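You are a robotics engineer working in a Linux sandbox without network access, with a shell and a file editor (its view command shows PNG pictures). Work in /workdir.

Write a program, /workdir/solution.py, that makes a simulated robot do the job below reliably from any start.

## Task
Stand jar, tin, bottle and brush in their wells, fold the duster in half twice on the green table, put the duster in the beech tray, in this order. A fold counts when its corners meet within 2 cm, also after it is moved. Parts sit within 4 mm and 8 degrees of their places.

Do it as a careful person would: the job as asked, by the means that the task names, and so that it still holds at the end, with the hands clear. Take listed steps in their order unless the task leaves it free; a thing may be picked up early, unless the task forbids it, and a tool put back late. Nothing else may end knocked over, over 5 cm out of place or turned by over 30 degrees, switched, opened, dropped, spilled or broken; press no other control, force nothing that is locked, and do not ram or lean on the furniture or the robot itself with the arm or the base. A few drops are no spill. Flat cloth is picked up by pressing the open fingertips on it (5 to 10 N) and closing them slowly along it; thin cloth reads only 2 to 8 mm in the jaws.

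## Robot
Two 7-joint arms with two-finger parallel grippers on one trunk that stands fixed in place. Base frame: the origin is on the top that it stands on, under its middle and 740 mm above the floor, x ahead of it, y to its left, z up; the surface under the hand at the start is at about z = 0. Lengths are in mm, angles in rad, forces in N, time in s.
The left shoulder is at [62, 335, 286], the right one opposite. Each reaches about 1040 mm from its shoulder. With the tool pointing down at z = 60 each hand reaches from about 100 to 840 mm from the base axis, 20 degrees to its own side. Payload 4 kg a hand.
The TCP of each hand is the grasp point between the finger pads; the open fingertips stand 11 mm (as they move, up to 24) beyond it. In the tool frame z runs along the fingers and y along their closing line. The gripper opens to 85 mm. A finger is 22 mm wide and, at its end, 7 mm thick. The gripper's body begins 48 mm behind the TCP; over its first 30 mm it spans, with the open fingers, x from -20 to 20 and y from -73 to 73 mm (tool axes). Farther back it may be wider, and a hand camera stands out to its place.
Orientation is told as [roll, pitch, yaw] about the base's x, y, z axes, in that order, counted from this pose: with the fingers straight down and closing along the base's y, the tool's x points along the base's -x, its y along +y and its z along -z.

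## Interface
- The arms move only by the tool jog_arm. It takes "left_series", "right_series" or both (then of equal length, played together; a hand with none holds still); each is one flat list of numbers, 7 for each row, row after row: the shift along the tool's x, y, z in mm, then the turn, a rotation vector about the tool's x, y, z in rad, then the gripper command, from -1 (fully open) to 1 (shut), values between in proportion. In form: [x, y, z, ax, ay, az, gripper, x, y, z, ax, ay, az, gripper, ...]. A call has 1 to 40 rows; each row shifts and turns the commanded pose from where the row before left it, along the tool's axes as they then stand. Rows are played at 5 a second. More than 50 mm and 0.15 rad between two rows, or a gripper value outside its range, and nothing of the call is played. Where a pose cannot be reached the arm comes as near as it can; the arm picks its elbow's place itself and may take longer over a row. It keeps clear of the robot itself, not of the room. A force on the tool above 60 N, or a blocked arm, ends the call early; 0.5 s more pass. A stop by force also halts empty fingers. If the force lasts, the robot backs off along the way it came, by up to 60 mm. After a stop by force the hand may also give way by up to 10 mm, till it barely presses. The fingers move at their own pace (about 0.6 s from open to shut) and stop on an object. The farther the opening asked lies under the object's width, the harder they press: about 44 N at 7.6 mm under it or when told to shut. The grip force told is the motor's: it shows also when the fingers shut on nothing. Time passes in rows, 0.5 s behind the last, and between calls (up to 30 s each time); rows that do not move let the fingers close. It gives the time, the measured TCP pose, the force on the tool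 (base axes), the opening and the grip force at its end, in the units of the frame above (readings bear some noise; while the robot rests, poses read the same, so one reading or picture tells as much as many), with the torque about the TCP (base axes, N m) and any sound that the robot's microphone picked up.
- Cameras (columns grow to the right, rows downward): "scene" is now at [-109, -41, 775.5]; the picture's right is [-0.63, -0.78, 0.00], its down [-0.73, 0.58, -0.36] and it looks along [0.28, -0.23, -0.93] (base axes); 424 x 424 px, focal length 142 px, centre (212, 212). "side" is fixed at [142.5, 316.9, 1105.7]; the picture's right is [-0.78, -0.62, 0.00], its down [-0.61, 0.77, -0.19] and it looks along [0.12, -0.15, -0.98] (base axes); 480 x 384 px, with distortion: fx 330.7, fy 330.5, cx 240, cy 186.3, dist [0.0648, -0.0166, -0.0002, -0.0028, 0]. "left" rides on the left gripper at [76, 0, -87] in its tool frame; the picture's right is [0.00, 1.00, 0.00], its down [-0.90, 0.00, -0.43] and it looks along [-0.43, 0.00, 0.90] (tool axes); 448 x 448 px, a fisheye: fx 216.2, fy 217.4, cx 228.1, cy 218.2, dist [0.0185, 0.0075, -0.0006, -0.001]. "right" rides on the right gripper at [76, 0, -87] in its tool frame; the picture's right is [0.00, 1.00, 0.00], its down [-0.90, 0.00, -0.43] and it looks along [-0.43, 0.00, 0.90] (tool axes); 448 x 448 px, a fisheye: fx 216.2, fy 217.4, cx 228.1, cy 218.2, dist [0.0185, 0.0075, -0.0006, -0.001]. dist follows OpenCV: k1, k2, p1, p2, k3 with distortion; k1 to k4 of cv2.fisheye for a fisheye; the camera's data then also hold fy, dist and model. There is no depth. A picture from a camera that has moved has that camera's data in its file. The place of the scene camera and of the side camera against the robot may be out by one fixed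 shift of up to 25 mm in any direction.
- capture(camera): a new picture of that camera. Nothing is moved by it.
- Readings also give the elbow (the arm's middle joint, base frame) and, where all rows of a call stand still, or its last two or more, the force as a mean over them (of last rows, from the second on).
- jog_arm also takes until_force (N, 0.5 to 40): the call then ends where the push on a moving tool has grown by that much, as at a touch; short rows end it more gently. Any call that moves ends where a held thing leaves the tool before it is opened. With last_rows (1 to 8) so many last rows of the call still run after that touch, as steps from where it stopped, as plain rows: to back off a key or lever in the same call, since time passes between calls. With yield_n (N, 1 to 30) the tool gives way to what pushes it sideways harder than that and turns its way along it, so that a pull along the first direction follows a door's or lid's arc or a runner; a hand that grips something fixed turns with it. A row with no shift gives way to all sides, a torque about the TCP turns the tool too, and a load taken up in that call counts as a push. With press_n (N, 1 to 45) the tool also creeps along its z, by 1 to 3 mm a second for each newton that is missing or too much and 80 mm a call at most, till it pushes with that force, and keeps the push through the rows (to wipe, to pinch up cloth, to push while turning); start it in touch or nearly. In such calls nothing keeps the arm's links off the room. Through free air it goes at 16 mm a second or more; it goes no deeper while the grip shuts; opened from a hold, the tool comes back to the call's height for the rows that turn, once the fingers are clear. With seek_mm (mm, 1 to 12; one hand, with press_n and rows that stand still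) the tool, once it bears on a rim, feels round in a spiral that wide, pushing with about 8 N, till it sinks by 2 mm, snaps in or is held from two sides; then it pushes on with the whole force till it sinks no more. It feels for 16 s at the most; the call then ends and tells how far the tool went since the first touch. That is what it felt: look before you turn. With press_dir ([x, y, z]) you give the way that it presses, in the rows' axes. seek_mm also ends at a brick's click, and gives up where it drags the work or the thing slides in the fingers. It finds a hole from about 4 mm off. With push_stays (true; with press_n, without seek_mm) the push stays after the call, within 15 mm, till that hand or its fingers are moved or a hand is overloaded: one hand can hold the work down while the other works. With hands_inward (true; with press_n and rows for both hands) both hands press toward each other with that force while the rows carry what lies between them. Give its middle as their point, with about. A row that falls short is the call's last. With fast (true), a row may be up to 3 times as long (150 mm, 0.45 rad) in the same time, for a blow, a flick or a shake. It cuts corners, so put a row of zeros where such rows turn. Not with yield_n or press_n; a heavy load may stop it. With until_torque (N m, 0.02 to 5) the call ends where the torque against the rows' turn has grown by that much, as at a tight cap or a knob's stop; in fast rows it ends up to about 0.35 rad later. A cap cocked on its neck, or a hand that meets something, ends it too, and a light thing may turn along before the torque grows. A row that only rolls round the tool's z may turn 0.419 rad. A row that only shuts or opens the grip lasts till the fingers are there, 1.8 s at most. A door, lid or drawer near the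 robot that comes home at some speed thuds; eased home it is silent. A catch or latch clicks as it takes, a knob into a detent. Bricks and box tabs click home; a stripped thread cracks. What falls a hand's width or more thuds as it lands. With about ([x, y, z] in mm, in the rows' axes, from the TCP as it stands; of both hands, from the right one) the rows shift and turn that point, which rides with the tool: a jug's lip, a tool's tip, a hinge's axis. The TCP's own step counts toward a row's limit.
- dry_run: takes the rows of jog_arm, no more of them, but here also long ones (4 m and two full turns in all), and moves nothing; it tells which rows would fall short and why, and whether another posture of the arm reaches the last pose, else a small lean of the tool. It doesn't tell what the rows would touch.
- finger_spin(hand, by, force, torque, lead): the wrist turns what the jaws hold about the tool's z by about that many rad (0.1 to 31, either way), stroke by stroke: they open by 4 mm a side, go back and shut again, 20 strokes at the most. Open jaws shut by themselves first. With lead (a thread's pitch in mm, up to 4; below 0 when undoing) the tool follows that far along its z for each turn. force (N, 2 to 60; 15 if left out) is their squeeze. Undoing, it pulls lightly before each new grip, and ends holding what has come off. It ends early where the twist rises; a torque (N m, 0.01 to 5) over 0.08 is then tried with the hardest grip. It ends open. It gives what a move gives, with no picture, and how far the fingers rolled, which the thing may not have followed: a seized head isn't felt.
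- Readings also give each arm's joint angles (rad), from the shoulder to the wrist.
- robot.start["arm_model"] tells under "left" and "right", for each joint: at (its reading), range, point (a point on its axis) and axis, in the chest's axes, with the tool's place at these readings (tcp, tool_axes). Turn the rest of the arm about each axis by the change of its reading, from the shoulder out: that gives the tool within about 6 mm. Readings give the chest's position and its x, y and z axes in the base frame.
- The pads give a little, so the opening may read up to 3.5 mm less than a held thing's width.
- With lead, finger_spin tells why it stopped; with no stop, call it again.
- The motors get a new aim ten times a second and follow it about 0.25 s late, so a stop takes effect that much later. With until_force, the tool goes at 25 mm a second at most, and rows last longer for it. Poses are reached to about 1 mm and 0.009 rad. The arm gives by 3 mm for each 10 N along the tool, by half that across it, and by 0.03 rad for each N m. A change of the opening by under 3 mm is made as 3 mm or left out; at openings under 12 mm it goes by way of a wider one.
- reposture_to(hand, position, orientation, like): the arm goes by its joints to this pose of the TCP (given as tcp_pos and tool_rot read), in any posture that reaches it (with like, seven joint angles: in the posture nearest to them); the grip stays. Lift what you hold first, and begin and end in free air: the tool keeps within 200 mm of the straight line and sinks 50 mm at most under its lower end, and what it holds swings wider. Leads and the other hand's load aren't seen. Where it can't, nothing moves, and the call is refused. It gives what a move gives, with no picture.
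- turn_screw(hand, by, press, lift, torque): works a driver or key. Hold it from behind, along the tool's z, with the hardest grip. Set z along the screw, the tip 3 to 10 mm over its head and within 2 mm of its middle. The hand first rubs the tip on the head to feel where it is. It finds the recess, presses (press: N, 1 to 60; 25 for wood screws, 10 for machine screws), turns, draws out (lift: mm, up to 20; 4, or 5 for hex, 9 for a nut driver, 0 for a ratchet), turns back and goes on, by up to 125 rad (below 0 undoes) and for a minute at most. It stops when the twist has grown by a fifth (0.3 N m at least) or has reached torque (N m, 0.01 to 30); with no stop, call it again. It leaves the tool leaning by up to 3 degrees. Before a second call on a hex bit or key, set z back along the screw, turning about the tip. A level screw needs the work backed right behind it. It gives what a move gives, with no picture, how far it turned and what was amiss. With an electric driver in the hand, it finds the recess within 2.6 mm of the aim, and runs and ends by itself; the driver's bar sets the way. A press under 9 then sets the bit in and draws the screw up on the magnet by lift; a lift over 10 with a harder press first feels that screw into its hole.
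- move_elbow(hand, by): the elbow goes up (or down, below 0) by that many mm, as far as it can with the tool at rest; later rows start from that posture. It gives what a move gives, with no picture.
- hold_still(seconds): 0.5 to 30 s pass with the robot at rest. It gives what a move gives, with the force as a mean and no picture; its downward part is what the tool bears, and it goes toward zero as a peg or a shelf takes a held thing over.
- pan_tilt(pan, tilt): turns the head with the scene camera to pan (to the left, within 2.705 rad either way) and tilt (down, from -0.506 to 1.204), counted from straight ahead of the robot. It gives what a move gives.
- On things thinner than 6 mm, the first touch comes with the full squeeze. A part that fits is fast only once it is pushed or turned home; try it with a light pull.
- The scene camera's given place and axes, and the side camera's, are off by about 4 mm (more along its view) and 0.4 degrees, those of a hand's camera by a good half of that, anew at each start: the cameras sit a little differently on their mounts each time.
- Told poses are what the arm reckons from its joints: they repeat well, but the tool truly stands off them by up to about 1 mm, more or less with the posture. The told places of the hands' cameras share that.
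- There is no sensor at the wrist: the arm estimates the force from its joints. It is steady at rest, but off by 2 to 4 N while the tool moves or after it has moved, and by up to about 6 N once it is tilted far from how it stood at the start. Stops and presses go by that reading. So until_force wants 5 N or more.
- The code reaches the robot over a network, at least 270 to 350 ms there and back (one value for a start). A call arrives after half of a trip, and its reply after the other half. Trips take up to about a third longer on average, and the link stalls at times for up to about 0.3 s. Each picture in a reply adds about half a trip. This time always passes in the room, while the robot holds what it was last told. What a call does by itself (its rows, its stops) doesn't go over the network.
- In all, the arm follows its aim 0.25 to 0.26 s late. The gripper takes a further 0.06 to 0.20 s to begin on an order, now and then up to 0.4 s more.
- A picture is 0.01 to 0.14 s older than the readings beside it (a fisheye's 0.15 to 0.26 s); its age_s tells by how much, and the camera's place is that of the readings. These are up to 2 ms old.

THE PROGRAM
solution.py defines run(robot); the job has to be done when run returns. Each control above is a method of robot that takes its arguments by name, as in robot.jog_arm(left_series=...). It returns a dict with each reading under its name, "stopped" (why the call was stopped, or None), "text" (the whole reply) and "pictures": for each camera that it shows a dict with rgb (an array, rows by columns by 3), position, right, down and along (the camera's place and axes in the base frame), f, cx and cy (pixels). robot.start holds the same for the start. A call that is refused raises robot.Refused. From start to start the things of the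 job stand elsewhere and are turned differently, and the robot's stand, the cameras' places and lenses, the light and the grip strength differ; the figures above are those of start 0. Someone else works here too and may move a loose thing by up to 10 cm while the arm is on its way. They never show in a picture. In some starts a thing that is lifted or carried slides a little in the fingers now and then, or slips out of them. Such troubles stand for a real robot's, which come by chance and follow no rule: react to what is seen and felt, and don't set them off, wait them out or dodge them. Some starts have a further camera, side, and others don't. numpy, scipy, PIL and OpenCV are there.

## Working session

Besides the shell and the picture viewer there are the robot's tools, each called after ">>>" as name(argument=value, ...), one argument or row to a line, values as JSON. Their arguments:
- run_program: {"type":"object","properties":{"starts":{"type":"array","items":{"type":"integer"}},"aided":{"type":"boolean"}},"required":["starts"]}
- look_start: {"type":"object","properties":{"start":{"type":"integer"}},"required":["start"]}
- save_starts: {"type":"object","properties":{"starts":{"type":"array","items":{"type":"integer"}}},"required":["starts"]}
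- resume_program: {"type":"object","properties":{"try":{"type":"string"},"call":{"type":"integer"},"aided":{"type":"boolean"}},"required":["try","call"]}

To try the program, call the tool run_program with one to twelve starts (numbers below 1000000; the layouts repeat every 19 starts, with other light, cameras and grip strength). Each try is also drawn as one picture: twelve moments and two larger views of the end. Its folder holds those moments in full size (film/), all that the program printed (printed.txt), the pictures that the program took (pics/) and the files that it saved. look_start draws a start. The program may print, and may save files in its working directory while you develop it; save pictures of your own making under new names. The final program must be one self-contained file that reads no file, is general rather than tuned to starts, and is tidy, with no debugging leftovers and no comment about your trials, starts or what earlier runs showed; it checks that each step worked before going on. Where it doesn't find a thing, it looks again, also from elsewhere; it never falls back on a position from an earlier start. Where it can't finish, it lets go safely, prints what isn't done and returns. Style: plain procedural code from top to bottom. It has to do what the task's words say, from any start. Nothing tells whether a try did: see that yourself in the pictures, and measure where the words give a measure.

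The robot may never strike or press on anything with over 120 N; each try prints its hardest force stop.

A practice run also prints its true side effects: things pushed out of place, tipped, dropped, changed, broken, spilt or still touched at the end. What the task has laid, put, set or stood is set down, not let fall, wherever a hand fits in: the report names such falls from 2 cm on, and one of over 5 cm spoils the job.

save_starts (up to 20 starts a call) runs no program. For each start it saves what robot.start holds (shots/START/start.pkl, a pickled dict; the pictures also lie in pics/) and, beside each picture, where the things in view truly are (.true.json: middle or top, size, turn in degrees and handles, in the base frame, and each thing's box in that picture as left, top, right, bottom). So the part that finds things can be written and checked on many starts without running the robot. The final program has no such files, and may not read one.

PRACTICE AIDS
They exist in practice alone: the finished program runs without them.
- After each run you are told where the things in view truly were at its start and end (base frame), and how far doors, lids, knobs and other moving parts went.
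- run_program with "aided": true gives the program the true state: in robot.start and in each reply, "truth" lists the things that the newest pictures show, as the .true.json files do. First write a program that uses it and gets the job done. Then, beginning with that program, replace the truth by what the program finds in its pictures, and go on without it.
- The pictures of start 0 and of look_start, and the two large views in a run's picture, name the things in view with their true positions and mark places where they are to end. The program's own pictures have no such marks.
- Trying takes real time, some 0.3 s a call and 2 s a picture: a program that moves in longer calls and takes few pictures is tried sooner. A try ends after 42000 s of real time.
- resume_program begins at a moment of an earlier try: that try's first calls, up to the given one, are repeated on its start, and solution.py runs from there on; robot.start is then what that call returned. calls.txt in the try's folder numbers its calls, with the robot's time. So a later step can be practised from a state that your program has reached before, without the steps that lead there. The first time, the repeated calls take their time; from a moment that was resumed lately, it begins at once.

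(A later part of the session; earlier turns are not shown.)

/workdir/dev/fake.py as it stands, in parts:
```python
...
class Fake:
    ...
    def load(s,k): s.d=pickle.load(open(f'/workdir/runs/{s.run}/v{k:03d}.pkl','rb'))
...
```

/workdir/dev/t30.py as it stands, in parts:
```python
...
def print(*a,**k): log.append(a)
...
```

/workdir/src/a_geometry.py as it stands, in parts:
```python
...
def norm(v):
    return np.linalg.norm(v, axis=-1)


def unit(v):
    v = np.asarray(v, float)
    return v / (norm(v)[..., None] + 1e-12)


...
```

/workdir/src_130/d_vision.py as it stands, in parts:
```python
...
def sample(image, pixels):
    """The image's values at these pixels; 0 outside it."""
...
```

```bash
cd /workdir && cp -r src src_134 && grep -h "^tray" runs/134_*/log.txt | awk '{print $2}' | sort -n | tr '\n' ' '; cat dev/sub.py dev/build.sh dev/fake.py; cat > dev/jg2.py <<'E'
exec(open('/workdir/dev/lib.py').read())
R=pickle.load(open('/workdir/out/jf.pkl','rb')); R.sort(key=lambda r:r['g'])
for r in R:
    q=r['q']; w=r['close']; out=-q['closed']; ways=q['ways']
    cr=[c for c in w['crosses'] if norm(c[1]-q['cross'])<15 and unit(c[2].sum(0))@out<-.8]
    if not cr: continue
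    X=cr[0][1]; s=np.arange(6,19.)
    P=X+ways[0]*s[:,None,None]+ways[1]*s[:,None]
    I=np.log(sample(w['rgb'].astype(np.float32),(P-w['P'][0,0])[...,1::-1])[...,1]+6)
    ref=np.log(sample(w['rgb'].astype(np.float32),(X-ways[0]*s[:,None,None]-ways[1]*s[:,None]-w['P'][0,0])[...,1::-1])[...,1]+6)
    T=(r['C']-X)@ways.T-24; top=np.argmin(norm(T))
    print(f"{r['name']:14s} g {r['g']:3.0f} range {np.ptp(np.percentile(I,[5,95])):.2f} dark {np.median(ref)-np.percentile(I,5):.2f} |",' '.join(f'({a:.0f},{b:.0f},z{z-r["gz"]:.0f})' for (a,b),z in zip(T,r['C'][:,2]))) if np.ptp(np.percentile(I,[5,95]))>.14 else None
E
python dev/jg2.py
```

```text
0.62 0.73 0.84 0.85 0.9 0.98 0.99 1.42 1.44 1.45 1.46 1.47 1.47 1.47 1.48 1.48 1.5 1.51 1.55 1.57 1.6 1.6 1.6 1.61 1.62 1.63 1.65 1.66 1.66 def sub(f,a,b):
    f='/workdir/src/'+f
    s=open(f).read(); assert s.count(a)==1,(f,a,s.count(a)); open(f,'w').write(s.replace(a,b))
cd /workdir; cat src/[a-y]_*.py $1 > solution.py
# a kinematic stand-in for the robot, to catch slips in the code before a long run
import pickle,sys,os,glob
os.makedirs('/tmp/fake',exist_ok=True); os.chdir('/tmp/fake')
exec(compile(open('/workdir/solution.py').read(),'solution','exec'))
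class Fake:
    class Refused(Exception): pass
    def __init__(s,run,k):
        s.run=run; s.load(k); s.start=dict(s.d['readings'],truth=s.d['truth'],pictures={}); s.r=dict(s.start); s.cloth=4.
        s.pose={h:(np.array(s.r[h+'_tcp_pos'],float),Rotation.from_euler('xyz',s.r[h+'_tool_rot']).as_matrix()@TOOL_DOWN) for h in HANDS}
    def load(s,k): s.d=pickle.load(open(f'/workdir/runs/{s.run}/v{k:03d}.pkl','rb'))
    def reply(s,dt):
        s.r=dict(s.r,time_s=s.r['time_s']+dt+.9,stopped=None,text='',truth=s.d['truth'])
        for h in HANDS:
            p,a=s.pose[h]; s.r[h+'_tcp_pos']=p.tolist(); s.r[h+'_tool_rot']=Rotation.from_matrix(a@TOOL_DOWN).as_euler('xyz').tolist()
            s.r[h+'_joint angles']=joint_angles(h,(p,a)).tolist(); s.r[h+'_elbow']=elbow_and_wrist(h,(p,a))[0].tolist()
        return s.r
    def jog_arm(s,left_series=None,right_series=None,**k):
        n=0
        for h,rows in (('left',left_series),('right',right_series)):
            if rows:
                R=np.reshape(rows,(-1,7)); n=len(R); p,a=s.pose[h]; assert n<=40 and norm(R[:,:3]).max()<=50 and norm(R[:,3:6]).max()<=.15
                for r in R: p=p+a@r[:3]; a=a@turn(r[3:6])
                s.pose[h]=p,a; s.r[h+'_opening']=max(42.5*(1-R[-1,6]),s.cloth)
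        return s.reply(n*.2)
    def move_elbow(s,**k): return s.reply(1)
    def hold_still(s,seconds): return s.reply(seconds)
    def reposture_to(s,hand,position,orientation,like):
        s.pose[hand]=np.array(position),Rotation.from_euler('xyz',orientation).as_matrix()@TOOL_DOWN; return s.reply(4)
    def capture(s,camera): return dict(s.reply(0),pictures={camera:s.d['picture']})
def fake(run,k):
    r=Fake(run,k); spy=resume(r,run,k); spy.quiet=True; return r
132_82t74      g  11 range 0.22 dark -0.08 | (7,-5,z3) (-1,-3,z8) (7,1,z2) (1,2,z1)
132_82q69      g  12 range 0.37 dark 0.10 | (-4,-7,z3) (-3,-2,z5) (4,1,z1) (-6,3,z1)
134_88q56      g  13 range 0.16 dark 0.16 | (2,-6,z1) (0,-1,z9) (3,4,z8) (-0,1,z6)
129_59q24      g  13 range 0.15 dark 0.02 | (-1,5,z9) (-6,4,z2) (0,-3,z1) (-1,-2,z12)
128_40s57      g  14 range 0.43 dark 0.28 | (-3,-5,z2) (-2,-4,z3) (4,-15,z7) (-6,-7,z1)
134_89q63      g  14 range 0.17 dark -0.03 | (6,-10,z1) (3,3,z1) (9,2,z5) (2,1,z9)
134_89q60      g  14 range 0.16 dark -0.05 | (4,-9,z1) (1,4,z1) (6,4,z5) (2,0,z8)
134_96t49      g  15 range 0.16 dark 0.14 | (-3,9,z3) (-2,2,z9) (5,-2,z1) (-8,7,z2)
128_39s53      g  17 range 0.27 dark 0.66 | (11,-12,z14) (9,-20,z1) (1,-15,z1) (0,-7,z9)
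132_79t57      g  18 range 0.53 dark 0.13 | (9,-2,z1) (-3,8,z1) (2,8,z10) (-3,-8,z9)
128_41s54      g  18 range 0.25 dark -0.08 | (10,-7,z10) (1,-2,z7) (-1,-17,z1) (-6,-2,z1)
134_91q64      g  19 range 0.34 dark -0.14 | (-2,-0,z3) (3,-14,z1) (-2,-0,z5) (-5,3,z4)
128_40s41      g  19 range 0.18 dark -0.16 | (2,-0,z11) (-11,9,z4) (-10,6,z4) (-7,-9,z1)
128_42s56      g  19 range 0.43 dark 0.57 | (-17,8,z2) (-22,12,z3) (-9,4,z4) (-9,-2,z1)
128_55s57      g  19 range 0.49 dark 0.17 | (-3,2,z16) (-6,9,z8) (-4,8,z1) (3,-9,z4)
134_96q106     g  20 range 0.17 dark 0.00 | (-4,15,z2) (-2,1,z9) (3,2,z1) (-14,13,z3)
134_89q57      g  20 range 0.15 dark -0.01 | (3,-13,z1) (-2,5,z1) (2,7,z3) (3,1,z7)
132_84t41      g  20 range 0.20 dark 0.64 | (-2,-0,z21) (-5,3,z4) (-2,5,z2) (-1,-0,z1)
128_55s55      g  20 range 0.32 dark 0.16 | (-3,2,z16) (-6,6,z13) (-3,7,z2) (4,-10,z3)
132_80t79      g  22 range 0.15 dark 0.03 | (16,-11,z1) (11,-3,z2) (9,2,z6) (1,0,z13)
134_96T53      g  22 range 0.16 dark 0.34 | (5,-11,z1) (-16,-5,z1) (-1,0,z6) (3,-9,z2)
128_46s42      g  22 range 0.73 dark 0.32 | (8,-18,z5) (2,-10,z1) (-3,2,z10) (7,-19,z7)
134_93Q50      g  22 range 0.17 dark 0.27 | (0,0,z8) (5,-2,z10) (-2,5,z1) (-15,1,z1)
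134_96t109     g  22 range 0.16 dark 0.17 | (2,17,z5) (-1,2,z11) (18,2,z1) (5,13,z4)
128_40s39      g  23 range 0.16 dark -0.20 | (2,1,z9) (-13,10,z3) (-11,7,z3) (-5,-12,z1)
134_93q79      g  23 range 0.26 dark 0.27 | (8,-2,z3) (7,-13,z1) (-10,2,z2) (-5,-7,z7)
134_88t62      g  24 range 0.29 dark 0.10 | (18,-10,z1) (-1,-1,z12) (7,2,z9) (9,-2,z7)
132_79q52      g  25 range 0.40 dark 0.10 | (-10,4,z1) (-16,11,z1) (-5,13,z9) (-3,-9,z11)
134_96Q103     g  25 range 0.16 dark 0.27 | (-6,7,z1) (-1,-1,z8) (2,-11,z2) (-16,7,z1)
134_88q59      g  26 range 0.28 dark -0.03 | (12,-17,z2) (-2,-0,z7) (-2,4,z5) (-1,0,z4)
128_55q53      g  26 range 0.31 dark 0.11 | (-4,2,z15) (-6,3,z14) (-2,5,z2) (10,-17,z4)
128_55t62      g  26 range 0.47 dark 0.27 | (-2,4,z13) (-2,11,z9) (4,10,z1) (17,-7,z11)
128_42s54      g  27 range 0.23 dark 0.32 | (-18,12,z2) (-23,13,z2) (-4,2,z1) (-3,-6,z1)
129_69s27      g  28 range 0.20 dark 0.01 | (-5,8,z6) (-25,6,z1) (1,2,z8) (3,5,z2)
134_93Q82      g  28 range 0.19 dark -0.01 | (-13,-0,z2) (-19,3,z14) (-1,-1,z5) (-7,-21,z5)
129_69s30      g  29 range 0.24 dark 0.03 | (-5,5,z7) (-25,4,z1) (1,1,z7) (4,4,z3)
132_84q36      g  29 range 0.20 dark -0.01 | (-3,-2,z25) (-3,1,z2) (-0,-1,z1) (8,-17,z1)
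134_88q80      g  31 range 0.33 dark 0.37 | (-0,-0,z13) (-25,-13,z1) (-1,5,z1) (2,-2,z1)
134_94q66      g  32 range 0.25 dark -0.02 | (2,4,z1) (-2,4,z3) (1,-4,z5) (5,-26,z11)
128_42q52      g  33 range 0.17 dark 0.19 | (-17,14,z1) (-21,15,z1) (-2,2,z1) (-0,-10,z1)
128_40q37      g  34 range 0.15 dark -0.12 | (1,-2,z4) (-21,17,z3) (-20,18,z1) (-3,-11,z2)
132_82t51      g  35 range 0.21 dark -0.18 | (-22,22,z1) (-29,16,z5) (1,1,z9) (-12,7,z1)
128_48s51      g  35 range 0.45 dark 0.23 | (-12,20,z9) (-5,1,z1) (-4,-9,z1) (-24,-14,z11)
134_95q42      g  37 range 0.20 dark 0.08 | (2,-2,z5) (-10,1,z2) (-12,-1,z1) (-24,-28,z3)
128_43s52      g  38 range 0.14 dark 0.27 | (-1,2,z3) (19,-22,z3) (16,-33,z1) (5,-24,z1)
134_95T45      g  40 range 0.34 dark 0.44 | (-23,20,z1) (4,-10,z4) (6,-5,z7) (-11,-17,z6)
128_48s49      g  41 range 0.51 dark 0.28 | (-16,23,z8) (-3,-1,z1) (-1,-12,z1) (-20,-17,z11)
```

```bash
cd /workdir && ls -la src && wc -l src/*.py && cat dev/build.sh && cat dev/sub.py
```

```text
total 136
drwxr-xr-x  2 agent agent  4096 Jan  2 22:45 .
drwxr-xr-x 16 agent agent  4096 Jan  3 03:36 ..
-rw-r--r--  1 agent agent  3551 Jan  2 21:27 a_geometry.py
-rw-r--r--  1 agent agent  7648 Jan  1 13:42 b_model.py
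-rw-r--r--  1 agent agent  9928 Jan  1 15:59 c_motion.py
-rw-r--r--  1 agent agent 11257 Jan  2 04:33 d_vision.py
-rw-r--r--  1 agent agent 13389 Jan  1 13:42 e_survey.py
-rw-r--r--  1 agent agent 15970 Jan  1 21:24 f_items.py
-rw-r--r--  1 agent agent 13951 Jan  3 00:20 g_duster_sight.py
-rw-r--r--  1 agent agent 18698 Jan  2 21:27 h_duster_moves.py
-rw-r--r--  1 agent agent  6723 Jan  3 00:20 i_stow.py
-rw-r--r--  1 agent agent 16227 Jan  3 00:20 j_duster.py
   107 src/a_geometry.py
   156 src/b_model.py
   216 src/c_motion.py
   213 src/d_vision.py
   260 src/e_survey.py
   316 src/f_items.py
   254 src/g_duster_sight.py
   334 src/h_duster_moves.py
   114 src/i_stow.py
   295 src/j_duster.py
  2265 total
cd /workdir; cat src/[a-y]_*.py $1 > solution.py
def sub(f,a,b):
    f='/workdir/src/'+f
    s=open(f).read(); assert s.count(a)==1,(f,a,s.count(a)); open(f,'w').write(s.replace(a,b))
```

```bash
cd /workdir && cat src/a_geometry.py src/b_model.py src/c_motion.py
```

```text
"""Stand four things in their wells, fold the duster twice and lay it in the tray.

Lengths are in mm, angles in rad, places in the robot's base frame.
A pose is a pair: the TCP and the matrix of the tool's axes.
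"""
import itertools
import math

import cv2
import numpy as np
from scipy import ndimage
from scipy.optimize import least_squares, minimize
from scipy.spatial.transform import Rotation

HANDS = ("left", "right")
OTHER = {"left": "right", "right": "left"}
SIDE = {"left": 1, "right": -1}
UP = np.array([0.0, 0.0, 1.0])
TOOL_DOWN = np.diag([-1.0, 1.0, -1.0])

# The robot: shoulders, the lengths of upper arm, forearm and hand, and balls (x, y, z, radius) that cover the head's mast.
SHOULDER = {"left": np.array([60.0, 330.0, 286.0]), "right": np.array([60.0, -330.0, 286.0])}
UPPER_ARM, FOREARM, HAND = 420.8, 314.3, 309.5
MAST = np.array([[0, 0, 20, 54], [45, 0, 90, 42], [0, 0, 80, 48], [-55, 0, 90, 42], [-110, 0, 100, 48], [-100, 0, 750, 80]]
                + [[8 - 0.19 * z, 0, z, 32] for z in range(140, 700, 40)])
CAMERA_AT = np.array([76.0, 0.0, -87.0])
NO_LOAD = np.zeros((0, 3))

# What the program knows while it runs: the robot's state and the things that it has found.
arm = {}
scene = {}


class Trouble(Exception):
    """A step did not work."""


# ---------------------------------------------------------------- geometry

def norm(v):
    return np.linalg.norm(v, axis=-1)


def unit(v):
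    v = np.asarray(v, float)
    return v / (norm(v)[..., None] + 1e-12)


def at_height(p, z=0.0):
    """The points p, set to the height z."""
    p = np.asarray(p, float)
    return np.concatenate([p[..., :2], np.zeros_like(p[..., :1]) + np.asarray(z)[..., None]], -1)


def heading(angle):
    """The level unit vector at this angle from the base's x."""
    return np.stack([np.cos(angle), np.sin(angle), np.zeros_like(angle, float)], -1)


def angle_of(v):
    return np.arctan2(v[..., 1], v[..., 0])


def across(v):
    """v turned a quarter turn to the left."""
    return np.cross(UP, v)


def wrap(angle):
    return (angle + np.pi) % (2 * np.pi) - np.pi


def turn(vector):
    """The matrices of these rotation vectors."""
    vector = np.asarray(vector, float)
    return Rotation.from_rotvec(vector.reshape(-1, 3)).as_matrix().reshape(vector.shape + (3,))


def turn_between(a, b):
    """The rotation vector, in a's axes, that takes the axes a to the axes b."""
    return Rotation.from_matrix(a.T @ b).as_rotvec()


def tool_axes(facing, lean=(0.0, 0.0, 0.0)):
    """Tool axes with the camera toward the angle `facing` and the wrist leaning along the level vector `lean`."""
    x = heading(np.asarray(facing, float))
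    upright = np.stack([x, -across(x), np.zeros_like(x) - UP], -1)
    return turn(across(np.asarray(lean, float))) @ upright


def tip_length(opening):
    """How far the fingertips stand beyond the TCP."""
    return 24.0 - 13.0 * (opening / 85.0) ** 2.3


def tip_pose(tips, axes, opening=0.0):
    """The pose that brings the point between the fingertips to `tips`."""
    return tips - axes[..., 2] * tip_length(opening), axes


def box_distance(points, box):
    """The level distance of points from a box (middle, angle, length, width); below 0 inside."""
    middle, angle, length, width = box
    offset = np.asarray(points)[..., :2] - middle[:2]
    along = np.abs(offset @ heading(angle)[:2]) - length / 2
    beside = np.abs(offset @ across(heading(angle))[:2]) - width / 2
    return np.hypot(np.maximum(along, 0), np.maximum(beside, 0)) + np.minimum(np.maximum(along, beside), 0)


# ---------------------------------------------------------------- the arms' shape and reach

def elbow_and_wrist(hand, pose):
    """Where elbow and wrist stand at this pose when the elbow is up."""
    position, axes = pose
    wrist = position - HAND * axes[..., 2]
    span = np.clip(norm(wrist - SHOULDER[hand]), 150.0, UPPER_ARM + FOREARM - 0.1)[..., None]
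    toward = unit(wrist - SHOULDER[hand])
    along = (UPPER_ARM ** 2 - FOREARM ** 2 + span ** 2) / (2 * span)
    upward = unit(UP - toward * toward[..., 2:])
    return SHOULDER[hand] + toward * along + upward * np.sqrt(np.maximum(UPPER_ARM ** 2 - along ** 2, 0)), wrist


def joint_angles(hand, pose):
    """The seven joint angles at this pose when the elbow is up."""
    elbow, wrist = elbow_and_wrist(hand, pose)
    bearing = angle_of(wrist - SHOULDER[hand])
    outward = heading(bearing)
    upper, fore = elbow - SHOULDER[hand], unit(wrist - elbow)
    lift = np.arctan2(np.sum(upper * outward, -1), upper[..., 2])
    slope = np.arctan2(np.sum(fore * outward, -1), fore[..., 2]) % (2 * np.pi)
    frame = np.stack([np.cross(across(outward), fore), across(outward), fore], -2)
    local = frame @ (pose[1] * [-1, -1, 1])
    bend = np.arccos(np.clip(local[..., 2, 2], -1, 1))
    twist = np.arctan2(local[..., 1, 2], local[..., 0, 2])
    roll = np.arctan2(local[..., 2, 1], -local[..., 2, 0])
    back = np.abs(twist) > np.pi / 2
    twist, bend, roll = wrap(twist + np.pi * back), np.where(back, -bend, bend), wrap(roll + np.pi * back)
    side = SIDE[hand]
    return np.stack([-side * bearing, lift, 0 * lift, slope - lift, side * twist, bend, side * roll], -1)


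def strain(hand, pose):
    """0 for a pose that the arm holds with ease, 1 and more for one that it should not try."""
    position, axes = pose
    elbow, wrist = elbow_and_wrist(hand, pose)
    span = norm(wrist - SHOULDER[hand])
    bearing = angle_of(wrist - SHOULDER[hand])
    bend = np.arccos(np.clip(np.sum(unit(wrist - elbow) * axes[..., 2], -1), -1, 1))
    spin = np.abs(wrap(facing_of(axes) - bearing))
    limits = [(span - 670) / 52, (310 - span) / 52, (bend - 1.65) / 0.3, (spin - 2.2) / 0.55,
              (np.abs(bearing) - 2.0) / 0.5, (200 - norm((wrist - SHOULDER[hand])[..., :2])) / 70,
              (160 - norm((position - SHOULDER[hand])[..., :2])) / 45]
    return np.maximum(np.max(limits, axis=0), 0) ** 2


def lean_of(axes):
    """The level vector along which the wrist leans, as long as the lean's angle."""
    back = -axes[..., 2]
    return unit(at_height(back)) * np.arccos(np.clip(back[..., 2:], -1, 1))


def facing_of(axes):
    """The angle toward which the camera would stand if the tool did not lean."""
    back, x = -axes[..., 2], axes[..., 0]
    return angle_of(x - back * x[..., 2:] / (1 + back[..., 2:]))


def arm_balls(hand, pose):
    """Balls that cover the arm at this pose: their middles and radii."""
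    position, axes = pose
    elbow, wrist = elbow_and_wrist(hand, pose)
    shoulder = SHOULDER[hand] + 0 * wrist
    links = [shoulder - UP * z for z in (240, 160, 80)]
    links += [shoulder + (elbow - shoulder) * s for s in np.linspace(0, 1, 6)]
    links += [elbow + (wrist - elbow) * s for s in (0.25, 0.5, 0.75, 1)]
    parts = np.array([[0, 0, -245, 46], [0, 0, -180, 42], [0, 0, -120, 40], [80, 0, -101, 22], [62, 25, -155, 26],
                      [62, -25, -155, 26], [-40, 0, -101, 24], [0, 44, -62, 28], [0, -44, -62, 28], [0, 0, 0, 24]], float)
    middles = np.concatenate([np.stack(links, -2), in_base(pose, parts[:, :3])], -2)
    return middles, np.concatenate([np.full(len(links), 50.0), parts[:, 3]])


def in_base(pose, points):
    """Points of the tool's frame in the base frame."""
    return pose[0][..., None, :] + points @ np.swapaxes(pose[1], -1, -2)


def distances(these, those):
    """The distance of each of these points from each of those."""
    squares = np.sum(these ** 2, -1)[..., :, None] + np.sum(those ** 2, -1)[..., None, :]
    return np.sqrt(np.maximum(squares - 2 * these @ np.swapaxes(those, -1, -2), 0))


def ball_gaps(hand, pose, other_pose):
    """The gap between each ball of this arm and each ball of the other one."""
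    mine, my_radii = arm_balls(hand, pose)
    theirs, their_radii = arm_balls(OTHER[hand], other_pose)
    return distances(mine, theirs) - my_radii[:, None] - their_radii


def arm_gap(hand, pose, other_pose):
    """The least gap between this arm and the other one."""
    return ball_gaps(hand, pose, other_pose).min((-1, -2))


def room_gap(hand, pose):
    """The least gap between the arm and the mast, its own foot, or the room beyond the table's back and ends."""
    middles, radii = arm_balls(hand, pose)
    middle, angle, length, width = scene["table"]
    front = -across(heading(angle))
    gaps = [np.min(distances(middles, MAST[:, :3]) - MAST[:, 3], -1) - radii,
            (middles - middle) @ front + width / 2 + 30 - radii,
            length / 2 + 280 - np.abs((middles - middle) @ heading(angle)) - radii]
    own = norm((middles[..., 13:, :] - SHOULDER[hand])[..., :2]) - 50 - radii[13:]
    return np.minimum(np.min(gaps, axis=(0, -1)), np.min(own, -1))


def feet_gap(points):
    """The level distance of points from the feet of the arms and of the mast."""
    return np.min([norm((points - foot)[..., :2]) - 55 for foot in (*SHOULDER.values(), MAST[0, :3], MAST[3, :3])], 0)


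def hand_hull(opening):
    """Points all over the outside of the hand, in the tool's frame; the fingertips come first."""
    half, tip = opening / 2, tip_length(opening)
    outline = [(half, tip, 11), (half + 7, tip, 11), (half + 8, tip - 18, 11), (half + 13, tip - 35, 14),
               (half + 30, tip - 45, 17), (half / 2 + 52, -52, 17), (72, -78, 17), (half, tip - 35, 17),
               (20, -48, 20), (0, -48, 20), (38, -105, 20)]
    points = [(x * a, y * b, z) for y, z, x in outline for a in (-1, 1) for b in (-1, 1)]
    parts = [(65, 12, -84), (98, 12, -96), (88, 12, -120), (55, 16, -82), (-56, 18, -82), (-56, 18, -121),
             (82, 46, -138), (82, 46, -172), (40, 46, -138)]
    points += [(x, y * b, z) for x, y, z in parts for b in (-1, 0, 1)]
    points += [(46 * math.cos(a), 46 * math.sin(a), z) for a in np.arange(8) * np.pi / 4 for z in (-150, -200, -250)]
    return np.array(points, float)


def things_gap(points, leave_out=()):
    """The least gap between these points and the things on the table."""
    gap = np.full(points.shape[:-1], 300.0)
    for name, (box, height) in scene["solids"].items():
        if name not in leave_out:
            level, above = box_distance(points, box), points[..., 2] - height
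            if name == "tray":
                level = np.maximum(level, -5 - level)
            outside = np.hypot(np.maximum(level, 0), np.maximum(above, 0))
            gap = np.minimum(gap, outside + np.minimum(np.maximum(level, above), 0))
    return gap.min(-1)


def tight(gap, least, ample):
    """0 for an ample gap, 1 and more for one that is too small."""
    return np.maximum((ample - gap) / (ample - least), 0) ** 2


def missed_cost(hand, pose):
    """A cost for poses like those that the arm has failed to reach."""
    return sum(3 * np.exp(-(norm(pose[0] - position) / 70) ** 2 - 2 * np.sum((pose[1] - axes) ** 2, (-1, -2)))
               for position, axes in arm.get((hand, "missed"), []))


def pose_cost(hand, pose):
    """How hard a pose is for one arm while the other is parked; from 1 on it should not be tried."""
    return (strain(hand, pose) + tight(room_gap(hand, pose), 15, 60) + missed_cost(hand, pose)
            + tight(arm_gap(hand, pose, scene["park"][OTHER[hand]]), 25, 80))


# ---------------------------------------------------------------- motion

def note(reply):
    """Keep the readings of a reply."""
    arm["readings"] = reply
    for hand in HANDS:
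        axes = Rotation.from_euler("xyz", reply[hand + "_tool_rot"]).as_matrix() @ TOOL_DOWN
        arm[hand, "pose"] = np.array(reply[hand + "_tcp_pos"], float), axes
    return reply


def pose_of(hand):
    return arm[hand, "pose"]


def aim_of(hand):
    """The pose from which the next row counts: it differs from the true one while the hand presses."""
    return arm.get((hand, "aim"), pose_of(hand))


def opening_of(hand):
    return arm["readings"][hand + "_opening"]


def shifted(pose, shift):
    return pose[0] + shift, pose[1]


def rows_along(paths, openings, step):
    """Cut the hands' paths into rows of equal number."""
    rows = {hand: [] for hand in paths}
    now = {hand: aim_of(hand) + (arm[hand, "opening"],) for hand in paths}
    for index in range(len(next(iter(paths.values())))):
        goal = {hand: tuple(paths[hand][index]) + (openings[hand][index],) for hand in paths}
        turns = {hand: turn_between(now[hand][1], goal[hand][1]) for hand in paths}
        count = max(max(1, math.ceil(norm(goal[hand][0] - now[hand][0]) / step), math.ceil(norm(turns[hand]) / 0.14))
                    for hand in paths)
        for hand in paths:
            for part in range(count):
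                axes = now[hand][1] @ turn(turns[hand] * part / count)
                opening = now[hand][2] + (goal[hand][2] - now[hand][2]) * (part + 1) / count
                rows[hand].append([*((goal[hand][0] - now[hand][0]) / count @ axes), *(turns[hand] / count),
                                   np.clip(1 - opening / 42.5, -1, 1)])
        now = goal
    return rows


def jog(paths, openings=None, step=45.0, pressing=False, **options):
    """Take the hands through their lists of poses together. Tells whether they got to the end."""
    if openings is None:
        openings = {hand: [arm[hand, "opening"]] * len(paths[hand]) for hand in paths}
    rows = rows_along(paths, openings, step)
    arrived = True
    for first in range(0, len(next(iter(rows.values()))), 40):
        series = {hand + "_series": [float(v) for row in rows[hand][first:first + 40] for v in row] for hand in rows}
        reply = note(arm["robot"].jog_arm(**series, **options))
        for hand in rows:
            arm[hand, "opening"] = 42.5 * (1 - series[hand + "_series"][-1])
            arm.pop((hand, "aim"), None)
        if reply["stopped"] or "out of reach" in reply["text"]:
            arrived = False
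            break
    if arrived and pressing:
        for hand in paths:
            arm[hand, "aim"] = tuple(paths[hand][-1])
    return arrived


def move(hand, *poses, opening=None, **options):
    """Take one hand through these poses in straight lines."""
    opening = arm[hand, "opening"] if opening is None else opening
    arm[hand, "opening"] = opening
    return jog({hand: poses}, **options)


def set_opening(hand, opening, rows=1):
    """Open or shut a hand where it stands."""
    return move(hand, *[aim_of(hand)] * rows, opening=opening)


def to_polar(hand, pose):
    """A pose as seen from the arm's foot: bearing, radius, height, lean outward and sideways, spin."""
    offset = at_height(pose[0] - SHOULDER[hand])
    bearing, lean = angle_of(offset), lean_of(pose[1])
    return np.array([bearing, norm(offset), pose[0][2], lean @ heading(bearing), lean @ across(heading(bearing)),
                     wrap(facing_of(pose[1]) - bearing)])


def from_polar(hand, polar):
    bearing, radius, height, outward, sideways, spin = np.moveaxis(np.asarray(polar, float), -1, 0)
    way = heading(bearing)
    lean = way * outward[..., None] + across(way) * sideways[..., None]
    return at_height(SHOULDER[hand] + way * radius[..., None], height), tool_axes(bearing + spin, lean)


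def polar_ends(hand, goal):
    """The present pose and the goal in polar terms, with the spins counted as the wrist joint counts them."""
    start, end = to_polar(hand, aim_of(hand)), to_polar(hand, goal)
    present = -SIDE[hand] * arm["readings"][hand + "_joint angles"][6]
    start[5] = present + wrap(start[5] - present)
    wrist_bearing = angle_of(elbow_and_wrist(hand, goal)[1] - SHOULDER[hand])
    wanted = wrap(facing_of(goal[1]) - wrist_bearing)
    end[5] = wanted + wrap(end[5] - wanted)
    return start, end


def polar_path(hand, stations):
    """Poses along curves round the arm's foot through these polar stations."""
    polars = []
    for a, b in zip(stations, stations[1:]):
        positions, axes = from_polar(hand, np.linspace(a, b, 11))
        length = max(norm(np.diff(positions, axis=0)).max() / 44,
                     max(norm(turn_between(p, q)) for p, q in zip(axes, axes[1:])) / 0.135)
        polars += list(np.linspace(a, b, 1 + max(1, math.ceil(10 * length)))[1:])
    return from_polar(hand, np.array(polars))


def way_to(hand, goal, opening, lowest):
    """Poses along a low way to the goal that keeps the hand clear of everything, and what it holds over the table."""
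    start, end = polar_ends(hand, goal)
    hull = np.concatenate([hand_hull(arm[hand, "opening"] if opening is None else opening), arm[hand, "load"]])
    holding_something = len(arm[hand, "load"]) > 0 or arm[hand, "opening"] < 1
    ways = []
    for floor in (lowest, lowest + 25, lowest + 50, lowest + 80, lowest + 120):
        first, last = (np.r_[s[:2], max(s[2], floor), s[3:]] for s in (start, end))
        for radius, rise in ((None, 0), (300, 0), (400, 0), (520, 0), (300, 120), (400, 120), (520, 120)):
            between = [first + (last - first) * s for s in (0.2, 0.8) if radius]
            stations = [first, *(np.r_[s[0], radius, s[2] + rise, s[3:]] for s in between), last]
            path = polar_path(hand, [first] + stations)
            points = in_base(path, hull)
            cost = np.max(strain(hand, path) + tight(room_gap(hand, path), 15, 60)
                          + tight(arm_gap(hand, path, pose_of(OTHER[hand])), 25, 80)
                          + 3 * tight(np.minimum(things_gap(points), points[..., 2].min(-1)), 5, 16)
                          + holding_something * np.minimum(tight(-box_distance(path[0], scene["table"]), 0, 60), 1))
            ways.append((max(cost, 0.4) + 0.2 * bool(radius) + floor / 1000, stations))
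            if cost < 0.4:
                break
    stations = min(ways, key=lambda way: way[0])[1]
    return zip(*polar_path(hand, [start] + [s for s in stations if norm(s - start) > 0 and norm(s - end) > 0] + [end]))


def travel(hand, goal, opening=None, lowest=150.0, step=45.0):
    """Swing a hand to a pose. If a joint is at its end, sort the joints out and go on."""
    for attempt in range(3):
        if attempt or wrist_is_flipped(hand):
            sort_joints(hand)
        if move(hand, *way_to(hand, goal, opening, lowest), opening=opening, step=step):
            raise_elbow(hand, 130)
            return
        if arm["readings"]["stopped"]:
            break
    arm[hand, "missed"].append(goal)
    raise Trouble(f"the {hand} hand did not get there: {arm['readings']['stopped'] or 'out of reach'}")


def wrist_is_flipped(hand):
    twist, bend = arm["readings"][hand + "_joint angles"][4:6]
    return abs(twist) > 2.1 and bend < -0.3


def sort_joints(hand):
    """Bring the arm back to its usual posture, at a high pose with the wrist nearly straight, where that takes little room."""
    present = to_polar(hand, pose_of(hand))
    polars = np.array([[present[0] + swing, radius, 300, -lean, 0, np.clip(present[5], -1, 1)]
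                       for swing in (0, -0.4, 0.4, -0.8, 0.8) for radius in range(380, 601, 20) for lean in np.arange(0.3, 1.2, 0.05)])
    poses = from_polar(hand, polars)
    costs = (strain(hand, poses) + tight(room_gap(hand, poses), 60, 150) + 4 * np.abs(joint_angles(hand, poses)[:, 5] - 0.25)
             + tight(arm_gap(hand, poses, pose_of(OTHER[hand])), 60, 150) + 0.2 * np.abs(polars[:, 0] - present[0]))
    pose = from_polar(hand, polars[np.argmin(costs)])
    move(hand, *way_to(hand, pose, None, 250.0))
    print("sort", hand, arm["readings"][hand + "_joint angles"])  # DEBUG
    reposture(hand, pose)
    print("sorted", hand, arm["readings"][hand + "_joint angles"])  # DEBUG


def raise_elbow(hand, slack):
    """Bring the elbow back up if it has swung aside by more than `slack`."""
    stray = elbow_and_wrist(hand, pose_of(hand))[0] - arm["readings"][hand + "_elbow"]
    if norm(stray) > slack and stray[2] > 6:
        note(arm["robot"].move_elbow(hand=hand, by=float(stray[2])))


def reposture(hand, goal):
    """Go to a pose in free air by the joints, ending with the elbow up."""
    angles = Rotation.from_matrix(goal[1] @ TOOL_DOWN).as_euler("xyz")
    try:
        note(arm["robot"].reposture_to(hand=hand, position=goal[0].tolist(), orientation=angles.tolist(),
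                                       like=joint_angles(hand, goal).tolist()))
    except arm["robot"].Refused as refusal:
        raise Trouble(f"the {hand} hand cannot get there: {refusal}") from refusal
    arm.pop((hand, "aim"), None)


def choose_parks():
    """Give each arm a high pose on its own side that is out of the other's way."""
    scene["park"] = {}
    for hand in HANDS:
        bearings = SIDE[hand] * np.arange(1.6, -0.1, -0.1)
        poses = from_polar(hand, [[bearing, 300, 330, 0, 0, 0] for bearing in bearings])
        gaps = room_gap(hand, poses)
        best = int(np.argmax(gaps >= min(100, gaps.max())))
        scene["park"][hand] = poses[0][best], poses[1][best]


def park(hand):
    if norm(pose_of(hand)[0] - scene["park"][hand][0]) > 20:
        travel(hand, scene["park"][hand])
        raise_elbow(hand, 70)


def go(hand, goal, **options):
    """Travel to a pose with the other arm parked."""
    park(OTHER[hand])
    travel(hand, goal, **options)
```

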